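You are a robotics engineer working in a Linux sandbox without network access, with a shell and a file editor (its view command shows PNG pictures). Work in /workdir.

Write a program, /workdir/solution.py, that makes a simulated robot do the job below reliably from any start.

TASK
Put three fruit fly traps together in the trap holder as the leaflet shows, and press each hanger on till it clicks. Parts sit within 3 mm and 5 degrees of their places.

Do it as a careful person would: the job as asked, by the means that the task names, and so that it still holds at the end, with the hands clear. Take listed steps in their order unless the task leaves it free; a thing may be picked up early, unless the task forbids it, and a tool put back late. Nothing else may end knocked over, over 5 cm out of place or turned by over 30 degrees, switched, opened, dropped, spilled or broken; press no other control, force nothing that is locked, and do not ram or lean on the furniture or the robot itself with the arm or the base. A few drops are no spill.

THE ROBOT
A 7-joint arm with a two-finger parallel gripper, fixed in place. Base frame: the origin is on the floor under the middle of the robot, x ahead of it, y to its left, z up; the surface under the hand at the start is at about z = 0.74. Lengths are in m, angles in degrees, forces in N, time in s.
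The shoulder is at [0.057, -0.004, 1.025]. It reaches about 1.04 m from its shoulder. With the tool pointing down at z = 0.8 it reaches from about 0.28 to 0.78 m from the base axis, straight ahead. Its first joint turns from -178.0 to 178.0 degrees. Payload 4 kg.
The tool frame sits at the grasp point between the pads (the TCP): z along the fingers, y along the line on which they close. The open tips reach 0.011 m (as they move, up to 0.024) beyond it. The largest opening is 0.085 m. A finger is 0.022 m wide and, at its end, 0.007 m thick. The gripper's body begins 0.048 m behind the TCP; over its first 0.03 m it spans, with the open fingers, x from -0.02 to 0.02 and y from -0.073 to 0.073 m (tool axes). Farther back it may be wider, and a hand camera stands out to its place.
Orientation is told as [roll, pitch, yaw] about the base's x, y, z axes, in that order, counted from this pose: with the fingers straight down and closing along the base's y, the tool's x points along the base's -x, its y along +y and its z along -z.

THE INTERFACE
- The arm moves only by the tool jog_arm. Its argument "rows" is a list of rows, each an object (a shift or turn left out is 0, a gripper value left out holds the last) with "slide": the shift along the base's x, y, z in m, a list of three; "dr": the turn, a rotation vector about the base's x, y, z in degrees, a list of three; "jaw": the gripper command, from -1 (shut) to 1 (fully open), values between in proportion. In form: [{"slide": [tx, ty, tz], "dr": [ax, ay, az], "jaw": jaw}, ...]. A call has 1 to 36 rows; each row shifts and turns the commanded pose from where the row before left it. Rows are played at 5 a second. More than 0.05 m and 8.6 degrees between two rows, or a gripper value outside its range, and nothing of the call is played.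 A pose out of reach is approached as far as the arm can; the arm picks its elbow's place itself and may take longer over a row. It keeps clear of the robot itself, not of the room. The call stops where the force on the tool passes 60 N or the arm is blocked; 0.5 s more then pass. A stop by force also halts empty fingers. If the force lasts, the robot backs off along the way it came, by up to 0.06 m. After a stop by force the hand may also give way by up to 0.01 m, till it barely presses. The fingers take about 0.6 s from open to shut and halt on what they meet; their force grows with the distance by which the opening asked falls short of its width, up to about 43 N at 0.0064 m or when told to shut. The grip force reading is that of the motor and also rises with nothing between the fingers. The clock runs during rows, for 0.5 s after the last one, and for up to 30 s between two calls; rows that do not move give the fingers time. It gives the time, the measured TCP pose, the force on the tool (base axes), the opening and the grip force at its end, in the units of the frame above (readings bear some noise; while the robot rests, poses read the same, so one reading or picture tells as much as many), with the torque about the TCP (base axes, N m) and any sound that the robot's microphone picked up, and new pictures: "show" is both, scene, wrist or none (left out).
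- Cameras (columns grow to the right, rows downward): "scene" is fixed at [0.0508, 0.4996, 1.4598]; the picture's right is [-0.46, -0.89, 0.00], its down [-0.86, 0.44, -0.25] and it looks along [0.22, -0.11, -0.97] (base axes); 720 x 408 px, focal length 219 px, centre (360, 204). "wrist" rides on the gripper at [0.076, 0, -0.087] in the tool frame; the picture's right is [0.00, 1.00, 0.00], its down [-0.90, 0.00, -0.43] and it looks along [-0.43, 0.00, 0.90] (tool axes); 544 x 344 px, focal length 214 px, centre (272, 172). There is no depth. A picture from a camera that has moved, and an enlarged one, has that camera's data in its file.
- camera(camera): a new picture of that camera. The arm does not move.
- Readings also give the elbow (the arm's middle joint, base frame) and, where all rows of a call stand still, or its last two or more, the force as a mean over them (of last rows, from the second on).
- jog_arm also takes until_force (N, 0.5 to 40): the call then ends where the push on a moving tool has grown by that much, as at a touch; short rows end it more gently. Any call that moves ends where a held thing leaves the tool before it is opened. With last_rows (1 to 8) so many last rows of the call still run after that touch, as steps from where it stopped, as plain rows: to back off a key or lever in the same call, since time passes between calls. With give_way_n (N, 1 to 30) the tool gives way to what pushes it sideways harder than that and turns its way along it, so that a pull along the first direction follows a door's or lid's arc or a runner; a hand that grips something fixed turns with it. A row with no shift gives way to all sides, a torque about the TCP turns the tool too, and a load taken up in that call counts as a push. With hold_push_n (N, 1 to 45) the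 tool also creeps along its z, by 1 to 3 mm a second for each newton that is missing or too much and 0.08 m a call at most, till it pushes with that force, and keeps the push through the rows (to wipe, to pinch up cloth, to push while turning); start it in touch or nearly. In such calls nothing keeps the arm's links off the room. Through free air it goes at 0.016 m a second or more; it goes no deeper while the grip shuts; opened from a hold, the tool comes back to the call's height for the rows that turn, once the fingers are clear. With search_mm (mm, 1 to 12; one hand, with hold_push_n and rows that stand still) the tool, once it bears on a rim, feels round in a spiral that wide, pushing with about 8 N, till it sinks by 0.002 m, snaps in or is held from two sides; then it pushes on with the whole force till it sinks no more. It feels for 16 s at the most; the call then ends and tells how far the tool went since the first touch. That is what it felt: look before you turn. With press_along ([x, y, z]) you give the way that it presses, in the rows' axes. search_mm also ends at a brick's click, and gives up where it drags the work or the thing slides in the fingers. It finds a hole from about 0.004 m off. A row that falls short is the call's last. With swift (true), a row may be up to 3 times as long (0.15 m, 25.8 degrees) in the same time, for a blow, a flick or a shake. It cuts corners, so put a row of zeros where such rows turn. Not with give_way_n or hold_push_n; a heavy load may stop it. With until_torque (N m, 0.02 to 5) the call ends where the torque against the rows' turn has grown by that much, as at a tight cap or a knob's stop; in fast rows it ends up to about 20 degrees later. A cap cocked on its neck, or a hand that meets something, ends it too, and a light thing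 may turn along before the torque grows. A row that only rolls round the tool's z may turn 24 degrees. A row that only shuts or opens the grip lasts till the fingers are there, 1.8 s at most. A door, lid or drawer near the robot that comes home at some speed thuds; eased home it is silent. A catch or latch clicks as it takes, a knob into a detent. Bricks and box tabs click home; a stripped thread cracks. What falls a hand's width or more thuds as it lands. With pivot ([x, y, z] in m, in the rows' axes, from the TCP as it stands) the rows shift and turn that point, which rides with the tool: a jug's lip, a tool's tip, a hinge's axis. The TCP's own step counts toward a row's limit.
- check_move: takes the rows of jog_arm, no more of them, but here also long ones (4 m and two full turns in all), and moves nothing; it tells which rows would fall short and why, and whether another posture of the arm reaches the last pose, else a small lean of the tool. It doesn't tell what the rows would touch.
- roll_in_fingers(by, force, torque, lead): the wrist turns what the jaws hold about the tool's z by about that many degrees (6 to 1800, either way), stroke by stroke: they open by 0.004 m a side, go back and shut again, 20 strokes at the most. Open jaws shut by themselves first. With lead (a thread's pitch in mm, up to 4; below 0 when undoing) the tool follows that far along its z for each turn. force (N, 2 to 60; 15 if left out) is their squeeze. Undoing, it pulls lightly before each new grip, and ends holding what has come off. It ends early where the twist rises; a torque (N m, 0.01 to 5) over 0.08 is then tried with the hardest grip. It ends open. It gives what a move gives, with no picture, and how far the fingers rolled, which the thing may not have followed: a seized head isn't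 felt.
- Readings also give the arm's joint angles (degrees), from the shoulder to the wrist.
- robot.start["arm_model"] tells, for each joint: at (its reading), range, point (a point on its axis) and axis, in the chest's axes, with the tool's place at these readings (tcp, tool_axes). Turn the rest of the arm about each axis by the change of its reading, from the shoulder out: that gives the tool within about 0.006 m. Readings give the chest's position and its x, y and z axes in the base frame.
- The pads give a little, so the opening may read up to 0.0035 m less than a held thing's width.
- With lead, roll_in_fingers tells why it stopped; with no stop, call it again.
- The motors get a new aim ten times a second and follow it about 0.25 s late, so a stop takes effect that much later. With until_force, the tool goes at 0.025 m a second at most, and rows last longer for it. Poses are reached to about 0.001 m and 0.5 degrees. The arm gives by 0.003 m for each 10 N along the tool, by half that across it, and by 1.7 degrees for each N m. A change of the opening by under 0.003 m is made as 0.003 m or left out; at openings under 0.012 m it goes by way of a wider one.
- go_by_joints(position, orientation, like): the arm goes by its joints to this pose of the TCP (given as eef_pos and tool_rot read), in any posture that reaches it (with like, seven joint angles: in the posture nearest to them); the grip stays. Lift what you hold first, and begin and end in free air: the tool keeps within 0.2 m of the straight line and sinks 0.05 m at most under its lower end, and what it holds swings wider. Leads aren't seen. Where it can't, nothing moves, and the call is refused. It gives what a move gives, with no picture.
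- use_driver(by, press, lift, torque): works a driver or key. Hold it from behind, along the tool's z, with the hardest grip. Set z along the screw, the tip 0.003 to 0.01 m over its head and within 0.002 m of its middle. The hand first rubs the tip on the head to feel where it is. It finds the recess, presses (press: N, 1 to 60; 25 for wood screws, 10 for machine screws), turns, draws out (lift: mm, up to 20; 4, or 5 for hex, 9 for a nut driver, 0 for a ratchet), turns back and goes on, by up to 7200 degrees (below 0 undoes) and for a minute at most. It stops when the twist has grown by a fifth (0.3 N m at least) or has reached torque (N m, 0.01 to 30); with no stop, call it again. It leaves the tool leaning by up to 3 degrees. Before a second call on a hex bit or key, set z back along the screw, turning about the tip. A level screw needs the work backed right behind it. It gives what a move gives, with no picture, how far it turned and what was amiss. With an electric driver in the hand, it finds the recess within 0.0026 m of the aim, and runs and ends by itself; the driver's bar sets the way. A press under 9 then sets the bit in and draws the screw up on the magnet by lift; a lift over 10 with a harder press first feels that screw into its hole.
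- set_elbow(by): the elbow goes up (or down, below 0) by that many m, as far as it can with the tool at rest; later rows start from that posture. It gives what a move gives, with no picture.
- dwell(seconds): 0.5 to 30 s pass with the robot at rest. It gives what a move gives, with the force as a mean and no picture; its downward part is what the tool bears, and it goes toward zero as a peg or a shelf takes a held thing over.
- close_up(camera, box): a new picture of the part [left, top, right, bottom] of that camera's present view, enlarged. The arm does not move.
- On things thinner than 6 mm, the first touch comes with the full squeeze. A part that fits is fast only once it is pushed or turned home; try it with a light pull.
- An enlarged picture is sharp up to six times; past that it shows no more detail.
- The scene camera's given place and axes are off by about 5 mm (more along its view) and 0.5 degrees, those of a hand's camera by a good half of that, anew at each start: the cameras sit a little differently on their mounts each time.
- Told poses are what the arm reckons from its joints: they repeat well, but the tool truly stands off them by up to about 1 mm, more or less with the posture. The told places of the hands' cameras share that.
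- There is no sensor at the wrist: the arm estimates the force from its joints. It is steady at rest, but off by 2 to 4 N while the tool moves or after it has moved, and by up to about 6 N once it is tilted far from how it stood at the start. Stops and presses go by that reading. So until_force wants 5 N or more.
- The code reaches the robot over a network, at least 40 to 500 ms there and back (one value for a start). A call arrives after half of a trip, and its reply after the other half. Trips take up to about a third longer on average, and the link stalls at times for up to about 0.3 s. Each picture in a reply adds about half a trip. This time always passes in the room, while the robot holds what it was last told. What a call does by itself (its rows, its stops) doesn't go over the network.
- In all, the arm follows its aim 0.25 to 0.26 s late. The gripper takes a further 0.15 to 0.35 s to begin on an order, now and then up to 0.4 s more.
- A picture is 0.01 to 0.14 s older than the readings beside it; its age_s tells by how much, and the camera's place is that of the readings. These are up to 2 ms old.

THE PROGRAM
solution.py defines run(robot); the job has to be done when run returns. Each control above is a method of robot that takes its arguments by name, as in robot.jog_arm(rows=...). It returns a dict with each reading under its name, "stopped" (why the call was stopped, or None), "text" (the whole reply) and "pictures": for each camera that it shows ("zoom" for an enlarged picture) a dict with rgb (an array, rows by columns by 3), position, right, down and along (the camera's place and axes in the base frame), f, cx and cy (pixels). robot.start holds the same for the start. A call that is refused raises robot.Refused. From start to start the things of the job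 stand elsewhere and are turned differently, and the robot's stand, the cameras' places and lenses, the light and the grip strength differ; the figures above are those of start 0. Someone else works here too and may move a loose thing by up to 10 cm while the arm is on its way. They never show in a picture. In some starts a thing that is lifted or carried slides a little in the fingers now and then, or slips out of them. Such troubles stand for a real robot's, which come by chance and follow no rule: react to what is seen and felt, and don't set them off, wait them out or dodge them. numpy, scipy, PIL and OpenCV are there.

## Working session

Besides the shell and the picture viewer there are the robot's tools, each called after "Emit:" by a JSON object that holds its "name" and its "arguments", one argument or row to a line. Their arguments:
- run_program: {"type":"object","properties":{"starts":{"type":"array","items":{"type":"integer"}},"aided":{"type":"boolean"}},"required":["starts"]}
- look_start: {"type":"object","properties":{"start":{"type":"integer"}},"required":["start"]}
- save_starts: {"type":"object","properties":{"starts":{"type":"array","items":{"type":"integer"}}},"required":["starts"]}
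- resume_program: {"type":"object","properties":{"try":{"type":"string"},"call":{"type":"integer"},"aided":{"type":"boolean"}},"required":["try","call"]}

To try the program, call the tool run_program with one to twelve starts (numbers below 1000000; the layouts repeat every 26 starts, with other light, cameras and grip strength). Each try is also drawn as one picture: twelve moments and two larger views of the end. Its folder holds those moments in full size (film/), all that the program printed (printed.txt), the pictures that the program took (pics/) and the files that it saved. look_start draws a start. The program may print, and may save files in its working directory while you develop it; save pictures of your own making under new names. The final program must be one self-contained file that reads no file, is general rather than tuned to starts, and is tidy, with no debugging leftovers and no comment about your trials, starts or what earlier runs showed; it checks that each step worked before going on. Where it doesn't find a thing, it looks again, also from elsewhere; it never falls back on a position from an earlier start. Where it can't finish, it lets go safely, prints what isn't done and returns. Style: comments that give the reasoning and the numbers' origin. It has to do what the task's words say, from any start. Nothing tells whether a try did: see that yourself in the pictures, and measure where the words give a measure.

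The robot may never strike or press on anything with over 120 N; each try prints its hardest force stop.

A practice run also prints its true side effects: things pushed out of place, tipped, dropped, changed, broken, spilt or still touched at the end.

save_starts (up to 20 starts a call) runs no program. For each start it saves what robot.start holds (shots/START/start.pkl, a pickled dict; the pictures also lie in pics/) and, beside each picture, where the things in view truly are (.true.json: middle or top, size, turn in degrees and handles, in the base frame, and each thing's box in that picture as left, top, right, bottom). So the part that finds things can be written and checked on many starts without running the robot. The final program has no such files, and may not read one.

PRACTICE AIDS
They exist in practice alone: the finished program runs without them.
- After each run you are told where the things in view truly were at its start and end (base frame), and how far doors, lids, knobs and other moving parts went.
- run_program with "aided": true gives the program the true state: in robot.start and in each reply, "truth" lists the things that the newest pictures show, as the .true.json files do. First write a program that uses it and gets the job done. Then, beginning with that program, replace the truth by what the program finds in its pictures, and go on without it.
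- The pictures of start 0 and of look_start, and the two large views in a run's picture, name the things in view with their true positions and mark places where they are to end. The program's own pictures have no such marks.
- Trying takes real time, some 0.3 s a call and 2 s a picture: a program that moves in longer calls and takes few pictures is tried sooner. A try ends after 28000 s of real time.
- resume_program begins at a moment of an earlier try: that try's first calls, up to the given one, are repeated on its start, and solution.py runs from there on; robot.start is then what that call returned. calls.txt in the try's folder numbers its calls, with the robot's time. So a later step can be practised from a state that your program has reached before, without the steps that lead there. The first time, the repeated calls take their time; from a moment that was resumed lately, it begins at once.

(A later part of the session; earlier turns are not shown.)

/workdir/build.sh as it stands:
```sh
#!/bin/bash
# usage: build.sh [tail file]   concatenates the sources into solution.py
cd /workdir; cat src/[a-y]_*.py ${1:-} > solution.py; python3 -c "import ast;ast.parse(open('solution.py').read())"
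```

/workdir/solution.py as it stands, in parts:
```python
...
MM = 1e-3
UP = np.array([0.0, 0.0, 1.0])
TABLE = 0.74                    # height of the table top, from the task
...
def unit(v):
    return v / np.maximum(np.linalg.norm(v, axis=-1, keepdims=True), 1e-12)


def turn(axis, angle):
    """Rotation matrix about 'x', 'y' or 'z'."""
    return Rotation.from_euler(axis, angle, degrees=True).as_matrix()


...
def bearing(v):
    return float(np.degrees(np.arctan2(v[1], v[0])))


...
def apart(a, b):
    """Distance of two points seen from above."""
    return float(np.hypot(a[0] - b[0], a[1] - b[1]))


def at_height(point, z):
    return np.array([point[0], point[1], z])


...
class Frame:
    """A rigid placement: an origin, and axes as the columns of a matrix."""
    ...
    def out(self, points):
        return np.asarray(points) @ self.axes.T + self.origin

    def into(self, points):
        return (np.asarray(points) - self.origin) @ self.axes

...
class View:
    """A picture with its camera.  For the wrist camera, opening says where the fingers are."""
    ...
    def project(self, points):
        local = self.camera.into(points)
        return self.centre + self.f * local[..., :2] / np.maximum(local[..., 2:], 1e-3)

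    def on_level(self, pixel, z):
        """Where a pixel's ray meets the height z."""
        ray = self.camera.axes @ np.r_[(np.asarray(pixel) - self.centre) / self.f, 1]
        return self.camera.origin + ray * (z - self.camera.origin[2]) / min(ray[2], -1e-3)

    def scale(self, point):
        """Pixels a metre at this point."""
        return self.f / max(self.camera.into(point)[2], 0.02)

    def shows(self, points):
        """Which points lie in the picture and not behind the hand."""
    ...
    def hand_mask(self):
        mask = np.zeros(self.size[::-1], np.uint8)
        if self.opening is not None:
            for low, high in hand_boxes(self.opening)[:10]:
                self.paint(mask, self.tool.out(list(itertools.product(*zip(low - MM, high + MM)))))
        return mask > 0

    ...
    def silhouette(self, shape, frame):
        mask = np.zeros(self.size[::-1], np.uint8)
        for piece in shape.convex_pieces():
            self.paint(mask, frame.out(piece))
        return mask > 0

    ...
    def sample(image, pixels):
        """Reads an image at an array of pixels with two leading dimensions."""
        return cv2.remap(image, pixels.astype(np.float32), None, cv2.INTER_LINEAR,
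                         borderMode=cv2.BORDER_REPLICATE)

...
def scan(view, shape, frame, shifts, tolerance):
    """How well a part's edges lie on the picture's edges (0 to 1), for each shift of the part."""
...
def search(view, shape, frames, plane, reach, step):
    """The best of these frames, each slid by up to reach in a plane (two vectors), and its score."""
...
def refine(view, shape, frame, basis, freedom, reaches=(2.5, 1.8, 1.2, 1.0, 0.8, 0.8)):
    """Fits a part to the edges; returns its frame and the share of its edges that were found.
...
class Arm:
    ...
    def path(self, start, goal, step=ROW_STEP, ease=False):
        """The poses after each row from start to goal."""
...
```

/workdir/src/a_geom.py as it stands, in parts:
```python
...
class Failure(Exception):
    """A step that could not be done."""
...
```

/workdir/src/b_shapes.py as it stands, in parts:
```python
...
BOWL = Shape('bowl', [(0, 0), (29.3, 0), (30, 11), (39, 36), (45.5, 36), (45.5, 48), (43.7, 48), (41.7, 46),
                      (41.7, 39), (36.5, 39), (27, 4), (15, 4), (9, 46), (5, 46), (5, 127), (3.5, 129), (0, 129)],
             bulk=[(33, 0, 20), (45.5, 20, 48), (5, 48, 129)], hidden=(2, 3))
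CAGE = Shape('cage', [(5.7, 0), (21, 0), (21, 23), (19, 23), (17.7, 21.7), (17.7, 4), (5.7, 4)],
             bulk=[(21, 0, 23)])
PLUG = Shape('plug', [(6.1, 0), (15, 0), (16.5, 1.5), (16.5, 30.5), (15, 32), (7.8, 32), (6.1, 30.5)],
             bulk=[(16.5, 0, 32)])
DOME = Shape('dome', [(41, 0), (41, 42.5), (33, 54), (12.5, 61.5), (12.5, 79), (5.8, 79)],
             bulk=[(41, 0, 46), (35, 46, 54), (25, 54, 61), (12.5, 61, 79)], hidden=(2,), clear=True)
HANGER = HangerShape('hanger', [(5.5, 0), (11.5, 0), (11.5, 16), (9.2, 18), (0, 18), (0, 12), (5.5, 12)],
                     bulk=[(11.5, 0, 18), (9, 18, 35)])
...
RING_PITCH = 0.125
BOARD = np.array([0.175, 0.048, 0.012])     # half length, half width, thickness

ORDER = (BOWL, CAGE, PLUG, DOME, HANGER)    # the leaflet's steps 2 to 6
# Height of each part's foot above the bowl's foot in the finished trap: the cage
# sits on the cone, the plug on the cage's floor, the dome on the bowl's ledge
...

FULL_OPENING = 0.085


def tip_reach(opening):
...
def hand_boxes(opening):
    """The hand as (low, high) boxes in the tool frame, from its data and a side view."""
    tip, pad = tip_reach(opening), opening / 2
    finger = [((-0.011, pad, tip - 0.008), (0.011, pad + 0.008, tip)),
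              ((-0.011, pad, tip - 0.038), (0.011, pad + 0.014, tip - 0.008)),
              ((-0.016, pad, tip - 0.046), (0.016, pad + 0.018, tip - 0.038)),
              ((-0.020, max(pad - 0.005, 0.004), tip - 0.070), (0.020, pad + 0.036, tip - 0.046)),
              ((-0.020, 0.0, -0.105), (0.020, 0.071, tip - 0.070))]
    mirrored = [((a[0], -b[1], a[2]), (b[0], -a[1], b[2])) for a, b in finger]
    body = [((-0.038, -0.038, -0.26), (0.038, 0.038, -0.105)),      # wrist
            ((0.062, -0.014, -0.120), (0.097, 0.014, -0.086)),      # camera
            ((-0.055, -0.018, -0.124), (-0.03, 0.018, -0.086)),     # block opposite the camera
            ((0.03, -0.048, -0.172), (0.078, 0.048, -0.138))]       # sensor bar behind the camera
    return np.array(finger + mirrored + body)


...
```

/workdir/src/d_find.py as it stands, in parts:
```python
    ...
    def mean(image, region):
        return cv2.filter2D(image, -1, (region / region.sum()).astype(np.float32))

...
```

View /workdir/m1.png

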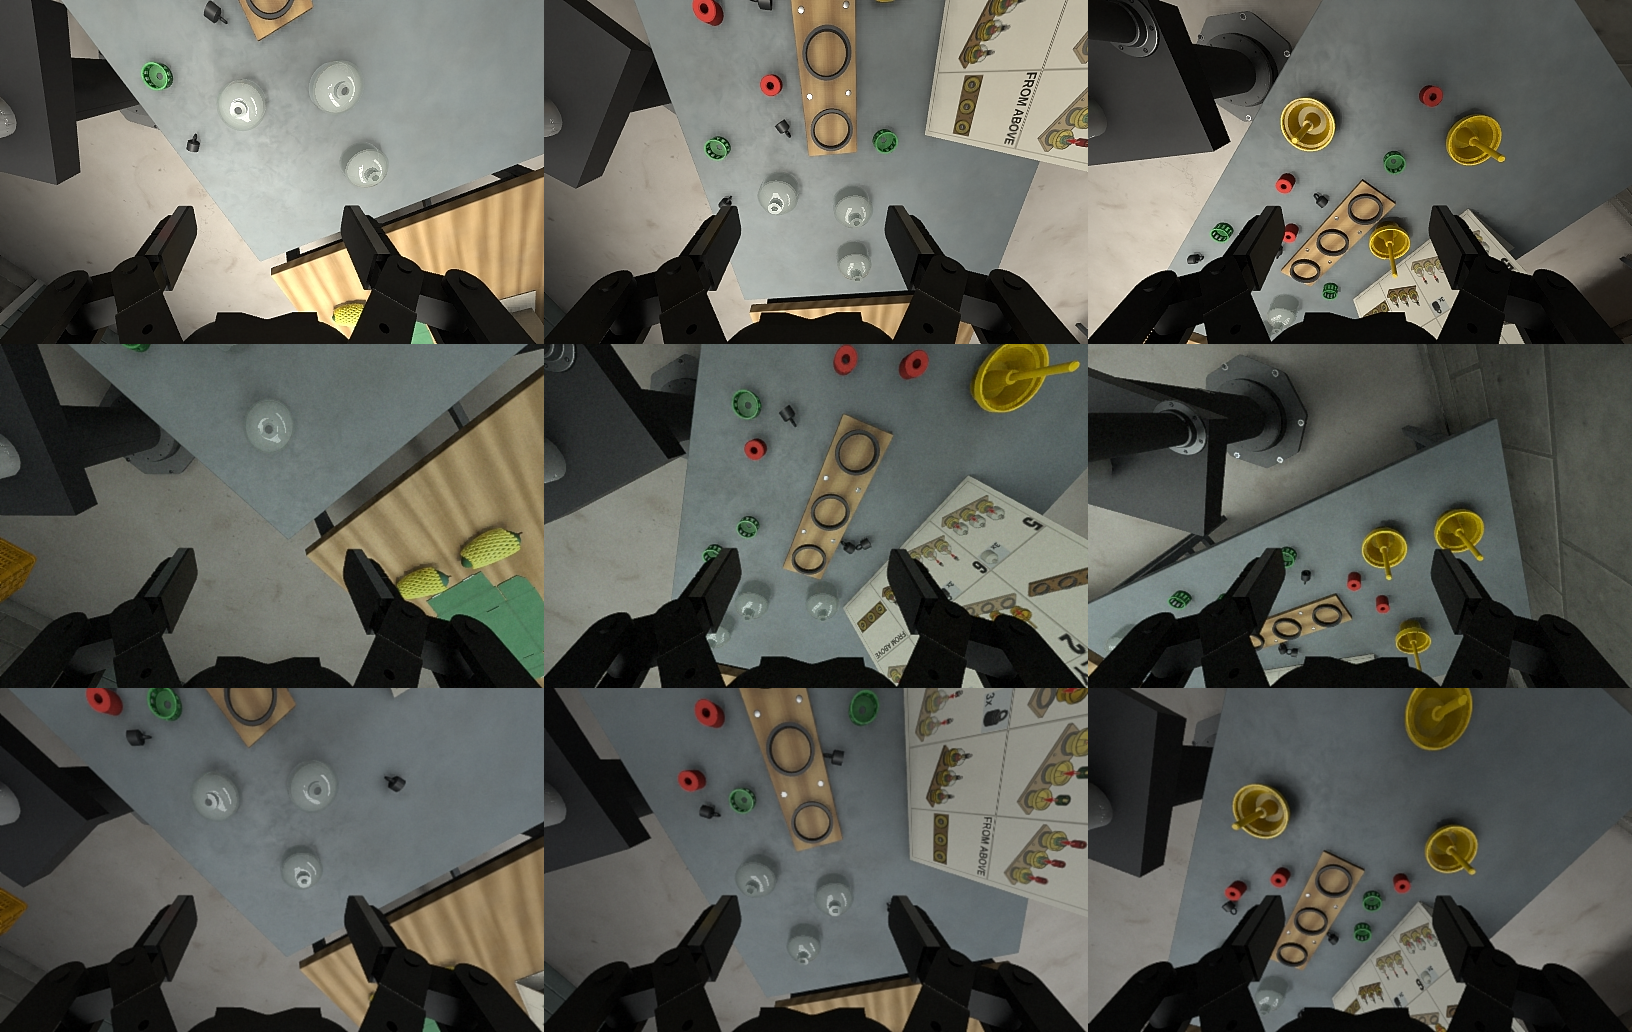

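```bash
cd /workdir; cat >> src/d_find.py <<'EOF'

def plan_grid(holder, z, cell):
    """Points at the height z over the work area: 0.7 m to either side of the holder."""
    u, v = np.meshgrid(np.arange(-0.7, 0.7, cell), np.arange(-0.4, 0.4, cell))
    return holder.out(np.dstack([u, v, 0 * u + z - TABLE]))


def plan_view(views, images, grid):
    """The mean of the views' images on a grid of points, and where any view shows it."""
    total, weight = 0.0, 0.0
    for view, image in zip(views, images):
        seen = view.shows(grid) * np.abs(unit(grid - view.camera.origin)[..., 2]) ** 4
        total, weight = total + seen * view.sample(image, view.project(grid)), weight + seen
    return (total / np.maximum(weight, 1e-6)).astype(np.float32), weight > 0


def table_tint(views, holder):
    """The table's colour (logarithmic), against which all colours are judged."""
    grid = plan_grid(holder, TABLE, 0.01)
    local = holder.into(grid)
    near = (np.abs(local[..., 0]) < 0.4) & (np.abs(local[..., 1] + 0.03) < 0.18)
    colours = np.concatenate([view.sample(view.log, view.project(grid))[near & view.shows(grid)] for view in views])
    return np.median(colours - colours.mean(axis=1, keepdims=True), axis=0)


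def ramp(value, low, high):
    return np.clip((value - low) / (high - low), 0, 1).astype(np.float32)


def evidence(view, shape, tint):
    """For each pixel, how much it looks like this kind of part (0 to 1).

    The limits lie midway between the parts' colours and the holder's wood.
    """
    r, g, b = np.moveaxis(view.log - tint, 2, 0)
    colours = {BOWL: ramp(np.minimum(r, g) - b, 0.6, 1.0),
               CAGE: ramp(g - np.maximum(r, b), 0.1, 0.3),
               PLUG: ramp(r - np.maximum(g, b), 0.45, 0.7)}
    if shape in colours:
        return colours[shape]
    # The hanger is darker, and the dome lighter, than the 12 cm of table round it.
    light = np.maximum(np.maximum(r, g), b).astype(np.float32)
    middle = view.on_level(view.size / 2, TABLE)
    shrink = max(1.0, 0.12 * view.scale(middle) / 31)
    small = cv2.resize(light, None, fx=1 / shrink, fy=1 / shrink, interpolation=cv2.INTER_AREA)
    ground = cv2.medianBlur(np.clip(small * 40, 0, 255).astype(np.uint8), 31).astype(np.float32) / 40
    contrast = light - cv2.resize(ground, tuple(view.size.tolist()))
    plain = (1 - np.max(list(colours.values()), axis=0)) * (1 - ramp(r - b, 0.35, 0.55))
    return plain * (ramp(-contrast, 0.15, 0.45) if shape is HANGER else ramp(contrast, 0.0, 0.15))


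def peaks(image, grid, spacing, least, most):
    """The strongest places of a plan view, at least spacing apart."""
    image, places = image.copy(), []
    while len(places) < most and image.max() > least:
        place = grid.reshape(-1, 3)[image.argmax()]
        image[np.linalg.norm(grid - place, axis=2) < spacing] = -1
        places.append(place)
    return places


def likely_places(views, shape, tint, holder):
    """Where the pictures show a patch of the part's colour and size, strongest first."""
    cell = 0.003
    grid = plan_grid(holder, TABLE + min(shape.height / 2, 0.035), cell)
    image, _ = plan_view(views, [evidence(view, shape, tint) for view in views], grid)
    size = shape.radius / cell
    patch = cv2.GaussianBlur(image, (0, 0), 0.6 * size) - cv2.GaussianBlur(image, (0, 0), 1.5 * size)
    local = holder.into(grid)
    if shape is HANGER:         # the rings are as dark as a hanger
        patch[(np.abs(local[..., 0]) < BOARD[0]) & (np.abs(local[..., 1]) < BOARD[1] - 0.004)] = 0
    return peaks(patch, grid, 1.7 * shape.radius, 0.05, 25)


def resting_frames(shape, place, rest, headings):
    """Frames of a part that rests in this way with its middle over place."""
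    tilt, height = rest
    standing = abs(tilt - 90) > 89
    spins = (0, 45, 90, 135) if shape is HANGER else (0,)
    if standing:
        headings, spins = (0,), (range(0, 180, 15) if shape is HANGER else spins)
    frames = []
    for heading, spin in itertools.product(headings, spins):
        axes = turn('z', heading) @ turn('y', tilt) @ turn('z', spin)
        middle = axes[:, 2] * (0.03 if shape is BOWL else 0.4 * shape.height)
        frames.append(Frame(at_height(place - middle, TABLE + height), axes))
    return frames


def agreement(view, shape, frame, colour):
    """How well the part's silhouette covers its colour in the picture (0 to 1)."""
    inside, free = view.silhouette(shape, frame), ~view.hand_mask()
    width = 2 * max(1, int(0.2 * shape.radius * view.scale(frame.origin))) + 1
    around = (cv2.dilate(inside.astype(np.uint8), np.ones((width, width), np.uint8)) > 0) & ~inside
    if (inside & free).sum() < 20 or (around & free).sum() < 10:
        return 0.0
    return float(max(0.0, colour[inside & free].mean() - 0.7 * colour[around & free].mean()))


def recognise(view, shape, place, reach, colour, rests):
    """The best frame of a part resting near place, and how sure that is (0 to 1)."""
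    results = []
    for rest in rests:
        frames = resting_frames(shape, place, rest, range(0, 360, 15))
        step = max(1.5 * MM, shape.radius / 16)
        # A lying part looks much alike end for end, so each half of the headings gets its own fit.
        groups = [frames[k:k + max(1, len(frames) // 4)] for k in range(0, len(frames), max(1, len(frames) // 4))]
        for group in groups:
            frame, _ = search(view, shape, group, np.eye(3)[:2], reach, step)
            side = unit(np.cross(UP, frame.axis)) if 1 < rest[0] < 179 else np.array([0.0, 1.0, 0.0])
            spin = 25 if shape is HANGER else 0
            if abs(rest[0] - 90) < 1:
                basis, freedom = np.c_[UP, side, frame.axis], (0.4, 5, 5, 12, 0, spin)
            else:
                basis, freedom = np.c_[np.cross(side, UP), side, UP], (5, 5, 0.4, 0, 0, 12 if 1 < rest[0] < 179 else spin)
            frame, found = refine(view, shape, frame, basis, freedom)
            sharp = float(scan(view, shape, frame, np.zeros((1, 3)), 0.3 * MM)[0])
            match = 1.0 if shape.clear else agreement(view, shape, frame, colour)
            results.append((frame, (found * sharp * match) ** (1 / (2 if shape.clear else 3))))
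    return max(results, key=lambda result: result[1])


def find_leaflet(views, tint, holder):
    """The frame of the leaflet's front foot (y to its back): where warm paper begins behind the holder."""
    cell = 0.005
    grid = plan_grid(holder, TABLE + 0.015, cell)
    paper, _ = plan_view(views, [ramp((view.log - tint) @ [1, 0, -1], 0.06, 0.16) for view in views], grid)
    behind = holder.into(grid)[..., 1] > BOARD[1] + 0.03
    u, v = np.meshgrid(np.arange(-55, 56) * cell, np.arange(-20, 21) * cell)
    best, leaflet = 0.4, None
    for angle in range(-14, 15):
        along, back, _ = np.moveaxis(np.dstack([u, v, 0 * u]) @ turn('z', angle), 2, 0)
        face = (np.abs(along) < LEAFLET_HALF_WIDTH) & (back > 0.005) & (back < 0.035)
        front = (np.abs(along) < LEAFLET_HALF_WIDTH) & (back < 0) & (back > -0.025)
        ends = (np.abs(np.abs(along) - LEAFLET_HALF_WIDTH - 0.025) < 0.015) & (np.abs(back - 0.015) < 0.015)
        kernel = face / face.sum() - 0.7 * front / front.sum() - 0.3 * ends / ends.sum()
        score = cv2.filter2D(paper, -1, kernel.astype(np.float32)) * behind
        if score.max() > best:
            best = score.max()
            leaflet = Frame(at_height(grid.reshape(-1, 3)[score.argmax()], TABLE), turn('z', angle) @ holder.axes)
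    return leaflet

EOF
python3 - <<'EOF'
s=open('/workdir/src/b_shapes.py').read()
s=s.replace("""# half length, half width, thickness
""","""# half length, half width, thickness
# The leaflet is an A3 sheet on a stand, leaning back.
LEAFLET_HALF_WIDTH, LEAFLET_HEIGHT, LEAFLET_LEAN = 0.21, 0.265, 25.0
""")
open('/workdir/src/b_shapes.py','w').write(s)
EOF
./build.sh; cat > dev/t3.py <<'EOF'
import sys,pickle,time;sys.path.insert(0,'/workdir')
from solution import *
from PIL import Image
np.set_printoptions(precision=3,suppress=True,linewidth=200)
ims=[]
for i in [0,2,3,5,6,8,10]:
    D=pickle.load(open(f'/workdir/dev/D{i}.pkl','rb'));H=Frame(*D['H'])
    vs=[View(p,.085,D['mount']) for p in D['survey']];tint=table_tint(vs,H);t0=time.time()
    L=find_leaflet(vs,tint,H);print(i,tint,'leaflet',H.into(L.out([0,.0965,0])),round(bearing(L.axes[:,0])),[ (H.into(t['centre']),t['yaw']) for t in D['truth']+D['truth2'] if t['name']=='leaflet'][:1])
    for s in ORDER:
        T=[np.array(t['centre']) for t in D['truth'] if s.name in t['name']];out=[]
        for k,pl in enumerate(likely_places(vs,s,tint,H)[:7]):
            v=max(vs,key=lambda v:v.shows(pl+np.array([[.02,0,0],[-.02,0,0],[0,.02,0],[0,-.02,0]])).mean()+.3*abs(unit(pl-v.camera.origin)[2]))
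            fr,q=recognise(v,s,pl,max(.008,.4*s.radius),evidence(v,s,tint),[(90,.0115)] if s is HANGER else [(0,0)])
            e=min(apart(fr.out([0,0,s.height/2]),t) for t in T)
            out.append(f'{q:.2f}/{e*1e3:.0f}'+('' if e<.01 else '*'))
        print('   ',s.name,' '.join(out))
    print('   t',round(time.time()-t0))
    if i in(5,8):
        v=vs[3];im=v.rgb.copy();h=LEAFLET_HEIGHT;d=h*np.tan(np.radians(LEAFLET_LEAN))
        P=v.project(L.out([[-.21,0,0],[.21,0,0],[.21,d,h],[-.21,d,h]]));cv2.polylines(im,[P.astype(np.int32)],True,(255,0,255));im[v.hand_mask(),2]=160;ims.append(im)
Image.fromarray(np.concatenate(ims,1)).save('/workdir/m1.png')
EOF
python3 dev/t3.py
```

```text
0 [-0.006  0.017 -0.01 ] leaflet [-0.02   0.281  0.   ] -48 []
    bowl 0.84/3 0.81/2 0.82/2
    cage 0.84/2 0.79/2 0.82/1
    plug 0.81/1 0.82/1 0.84/3 0.40/18* 0.24/34* 0.26/23*
    dome 0.24/602* 0.40/332* 0.35/109* 0.33/551* 0.32/243* 0.49/2 0.27/154*
    hanger 0.75/2 0.69/1 0.77/1 0.58/605* 0.50/448* 0.00/375* 0.64/401*
   t 18
2 [-0.043  0.005  0.038] leaflet [0.028 0.231 0.   ] -41 [(array([0.029, 0.239, 0.133]), -41.0)]
    bowl 0.78/1 0.81/1 0.66/1
    cage 0.74/1 0.84/1 0.70/0
    plug 0.81/1 0.82/0 0.80/1 0.00/33*
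    dome 0.19/791* 0.38/439* 0.42/158* 0.45/0 0.38/240* 0.45/1 0.30/200*
    hanger 0.61/1 0.67/0 0.53/496* 0.71/1 0.45/295* 0.54/332* 0.45/539*
   t 18
3 [-0.068  0.013  0.055] leaflet [0.083 0.251 0.   ] -47 [(array([0.087, 0.259, 0.133]), -48.0)]
    bowl 0.69/1 0.69/3 0.74/1
    cage 0.69/0 0.60/1 0.53/2
    plug 0.73/2 0.74/1 0.78/1
    dome 0.34/772* 0.30/176* 0.34/409* 0.41/1 0.31/341* 0.25/220* 0.22/234*
    hanger 0.64/1 0.59/1 0.53/495* 0.64/2 0.48/469* 0.43/632* 0.61/268*
   t 18
5 [-0.008  0.022 -0.013] leaflet [-0.055  0.277  0.   ] -45 []
    bowl 0.82/0 0.81/0 0.68/0
    cage 0.79/0 0.79/1 0.80/1 0.21/24*
    plug 0.84/1 0.84/1 0.83/0
    dome 0.38/244* 0.17/805* 0.40/555* 0.38/460* 0.29/707* 0.56/0 0.38/338*
    hanger 0.80/0 0.75/1 0.75/1 0.54/448* 0.57/463* 0.38/390* 0.58/361*
   t 17
6 [ 0.033  0.028 -0.06 ] leaflet [0.06  0.277 0.   ] -90 [(array([0.057, 0.281, 0.133]), -88.0)]
    bowl 0.82/1 0.79/1 0.78/1
    cage 0.77/2 0.72/1 0.76/2
    plug 0.80/1 0.81/2 0.81/1
    dome 0.40/258* 0.40/425* 0.33/208* 0.13/785* 0.16/708* 0.49/1 0.30/526*
    hanger 0.66/1 0.70/1 0.58/17* 0.47/428* 0.56/343* 0.59/222* 0.59/546*
   t 17
8 [-0.051  0.037  0.014] leaflet [0.062 0.265 0.   ] -55 []
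    bowl 0.80/1 0.80/0 0.81/1
    cage 0.79/3 0.77/1 0.71/2
    plug 0.83/1 0.81/2 0.79/1
    dome 0.15/718* 0.29/352* 0.42/106* 0.36/186* 0.37/378* 0.51/7 0.57/2
    hanger 0.71/0 0.53/330* 0.49/367* 0.66/1 0.44/394* 0.57/619* 0.72/2
   t 19
10 [-0.045  0.017  0.029] leaflet [0.05  0.276 0.   ] -93 []
    bowl 0.80/1 0.77/2 0.61/2
    cage 0.78/1 0.79/1 0.73/1
    plug 0.79/1 0.80/1 0.81/1
    dome 0.32/216* 0.34/281* 0.36/463* 0.47/0 0.41/6 0.26/339* 0.48/1
    hanger 0.67/1 0.72/0 0.59/311* 0.68/1 0.56/389* 0.45/410* 0.53/254*
   t 17
```

View /workdir/m1.png

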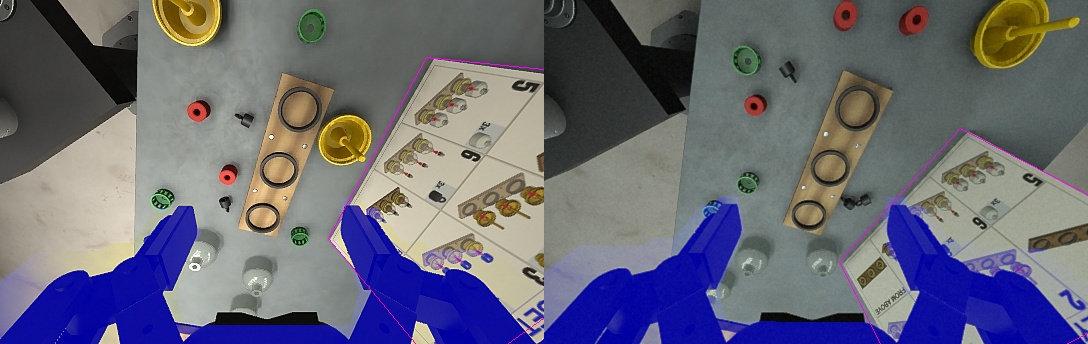

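```bash
cd /workdir; python3 - <<'EOF'
s=open('/workdir/src/b_shapes.py').read()
s=s.replace("""    body = [((-0.038, -0.038, -0.26), (0.038, 0.038, -0.105)),      # wrist
""","""    body = [((-0.020, -0.030, -0.105), (0.020, 0.030, -0.048)),     # palm
            ((-0.038, -0.038, -0.26), (0.038, 0.038, -0.105)),      # wrist
""")
s=s.replace("""FULL_OPENING = 0.085
""","""FULL_OPENING = 0.085
BOXES_IN_VIEW = 11              # the fingers' boxes and the palm come before the camera
""")
open('/workdir/src/b_shapes.py','w').write(s)
s=open('/workdir/src/c_view.py').read()
s=s.replace("[:10]:","[:BOXES_IN_VIEW]:")
open('/workdir/src/c_view.py','w').write(s)
s=open('/workdir/src/d_find.py').read()
s=s.replace('''def evidence(view, shape, tint):''','''def find_table(views, tint, holder):
    """The table top's outline as lines (nx, ny, c): nx x + ny y + c is negative inside."""
    grid = plan_grid(holder, TABLE, 0.005)
    local = holder.into(grid)
    near = (np.abs(local[..., 0]) < 0.4) & (np.abs(local[..., 1] + 0.03) < 0.18)
    images = []
    for view in views:
        r, g, b = np.moveaxis(cv2.GaussianBlur(view.log, (0, 0), 1.5) - tint, 2, 0)
        sample = view.sample(g.astype(np.float32), view.project(grid))[near & view.shows(grid)]
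        usual = np.median(sample if len(sample) > 50 else g)
        # Floor and wall are warmer by 0.15 or more; the robot's stand is far darker.
        images.append((1 - ramp(np.abs(r - b), 0.05, 0.11)) * ramp(g - usual, -0.8, -0.5))
    alike, _ = plan_view(views, images, grid)
    top = cv2.morphologyEx((alike > 0.6).astype(np.uint8), cv2.MORPH_OPEN, np.ones((7, 7), np.uint8))
    _, labels = cv2.connectedComponents(top)
    counts = np.bincount(labels[near & (labels > 0)], minlength=2)
    pieces = np.isin(labels, np.flatnonzero(counts > 200))
    if not pieces.any():
        raise Failure('the table top was not recognised')
    return ConvexHull(grid[pieces][:, :2]).equations


def inside(outline, points):
    """How far points lie inside an outline."""
    return -(np.asarray(points)[..., :2] @ outline[:, :2].T + outline[:, 2]).max(axis=-1)


def evidence(view, shape, tint):''')
s=s.replace("def likely_places(views, shape, tint, holder):","def likely_places(views, shape, tint, holder, allowed):")
s=s.replace("""    size = shape.radius / cell
    patch = cv2.GaussianBlur(image, (0, 0), 0.6 * size) - cv2.GaussianBlur(image, (0, 0), 1.5 * size)
    local = holder.into(grid)
    if shape is HANGER:         # the rings are as dark as a hanger
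        patch[(np.abs(local[..., 0]) < BOARD[0]) & (np.abs(local[..., 1]) < BOARD[1] - 0.004)] = 0
    return peaks(patch, grid, 1.7 * shape.radius, 0.05, 25)
""","""    image *= allowed(grid)
    size = shape.radius / cell
    patch = cv2.GaussianBlur(image, (0, 0), 0.6 * size) - cv2.GaussianBlur(image, (0, 0), 1.5 * size)
    return peaks(patch, grid, 1.7 * shape.radius, 0.03 if shape is DOME else 0.08, 10)
""")
open('/workdir/src/d_find.py','w').write(s)
s=open('/workdir/dev/t3.py').read()
s=s.replace("    for s in ORDER:\n","""    tab=find_table(vs,tint,H)
    def allowed(g):
        l=L.into(g);h=H.into(g)
        return (inside(tab,g)>0)&~((abs(l[...,0])<.25)&(l[...,1]>-.005))&~((abs(h[...,0])<BOARD[0])&(abs(h[...,1])<BOARD[1]-.004))
    g=plan_grid(H,.77,.003);im=np.dstack([plan_view(vs,[v.rgb[...,c].astype(np.float32) for v in vs],g)[0] for c in range(3)]).astype(np.uint8);im[~allowed(g),2]=200
    e=np.dstack([plan_view(vs,[evidence(v,s,tint) for v in vs],g)[0]*255 for s in (HANGER,DOME,DOME)]).astype(np.uint8);ims.append(np.concatenate([im,e]))
    for s in (DOME,HANGER):
""").replace("likely_places(vs,s,tint,H)","likely_places(vs,s,tint,H,allowed)").replace("if i in(5,8):","if 0:").replace("np.concatenate(ims,1)","np.concatenate([ims[k] for k in (1,2,5)],1)")
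open('/workdir/dev/t3.py','w').write(s)
EOF
./build.sh; python3 dev/t3.py | cut -c1-150
```

```text
0 [-0.006  0.017 -0.01 ] leaflet [-0.02   0.281  0.   ] -48 []
    dome 0.54/2 0.24/602* 0.49/2 0.50/1 0.19/802* 0.24/350* 0.28/562*
    hanger 0.75/2 0.69/1 0.77/1 0.50/448* 0.55/365* 0.50/378* 0.49/288*
   t 24
2 [-0.043  0.005  0.038] leaflet [0.028 0.231 0.   ] -41 [(array([0.029, 0.239, 0.133]), -41.0)]
    dome 0.45/1 0.46/0 0.19/791* 0.26/284* 0.51/0 0.24/198* 0.25/893*
    hanger 0.61/1 0.67/0 0.47/491* 0.71/1 0.45/295* 0.45/539* 0.43/290*
   t 22
3 [-0.068  0.013  0.056] leaflet [0.083 0.251 0.   ] -47 [(array([0.087, 0.259, 0.133]), -48.0)]
    dome 0.34/772* 0.42/1 0.25/345* 0.49/7 0.25/319* 0.50/4 0.24/771*
    hanger 0.63/0 0.59/1 0.52/483* 0.64/2 0.48/469* 0.49/474* 0.37/457*
   t 22
5 [-0.008  0.022 -0.013] leaflet [-0.055  0.277  0.   ] -45 []
    dome 0.56/0 0.16/805* 0.57/1 0.28/717* 0.56/1 0.20/838* 0.34/386*
    hanger 0.80/0 0.75/1 0.56/626* 0.75/1 0.56/635* 0.42/190* 0.40/201*
   t 20
6 [ 0.033  0.028 -0.06 ] leaflet [0.06  0.277 0.   ] -90 [(array([0.057, 0.281, 0.133]), -88.0)]
    dome 0.49/1 0.24/456* 0.63/1 0.54/0 0.12/784* 0.19/858* 0.16/704*
    hanger 0.66/1 0.56/531* 0.70/1 0.58/17* 0.44/523* 0.42/223* 0.43/664*
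   t 18
8 [-0.05   0.037  0.014] leaflet [0.057 0.27  0.   ] -55 []
    dome 0.15/718* 0.29/352* 0.51/7 0.57/2 0.22/455* 0.58/1 0.19/869*
    hanger 0.71/0 0.51/599* 0.53/330* 0.66/1 0.50/589* 0.72/2 0.44/394*
   t 19
10 [-0.045  0.017  0.028] leaflet [0.05  0.276 0.   ] -93 []
    dome 0.33/342* 0.47/0 0.41/6 0.48/1 0.24/379* 0.27/406* 0.26/480*
    hanger 0.67/1 0.48/305* 0.72/0 0.68/1 0.49/455* 0.43/529* 0.52/254*
   t 19
```

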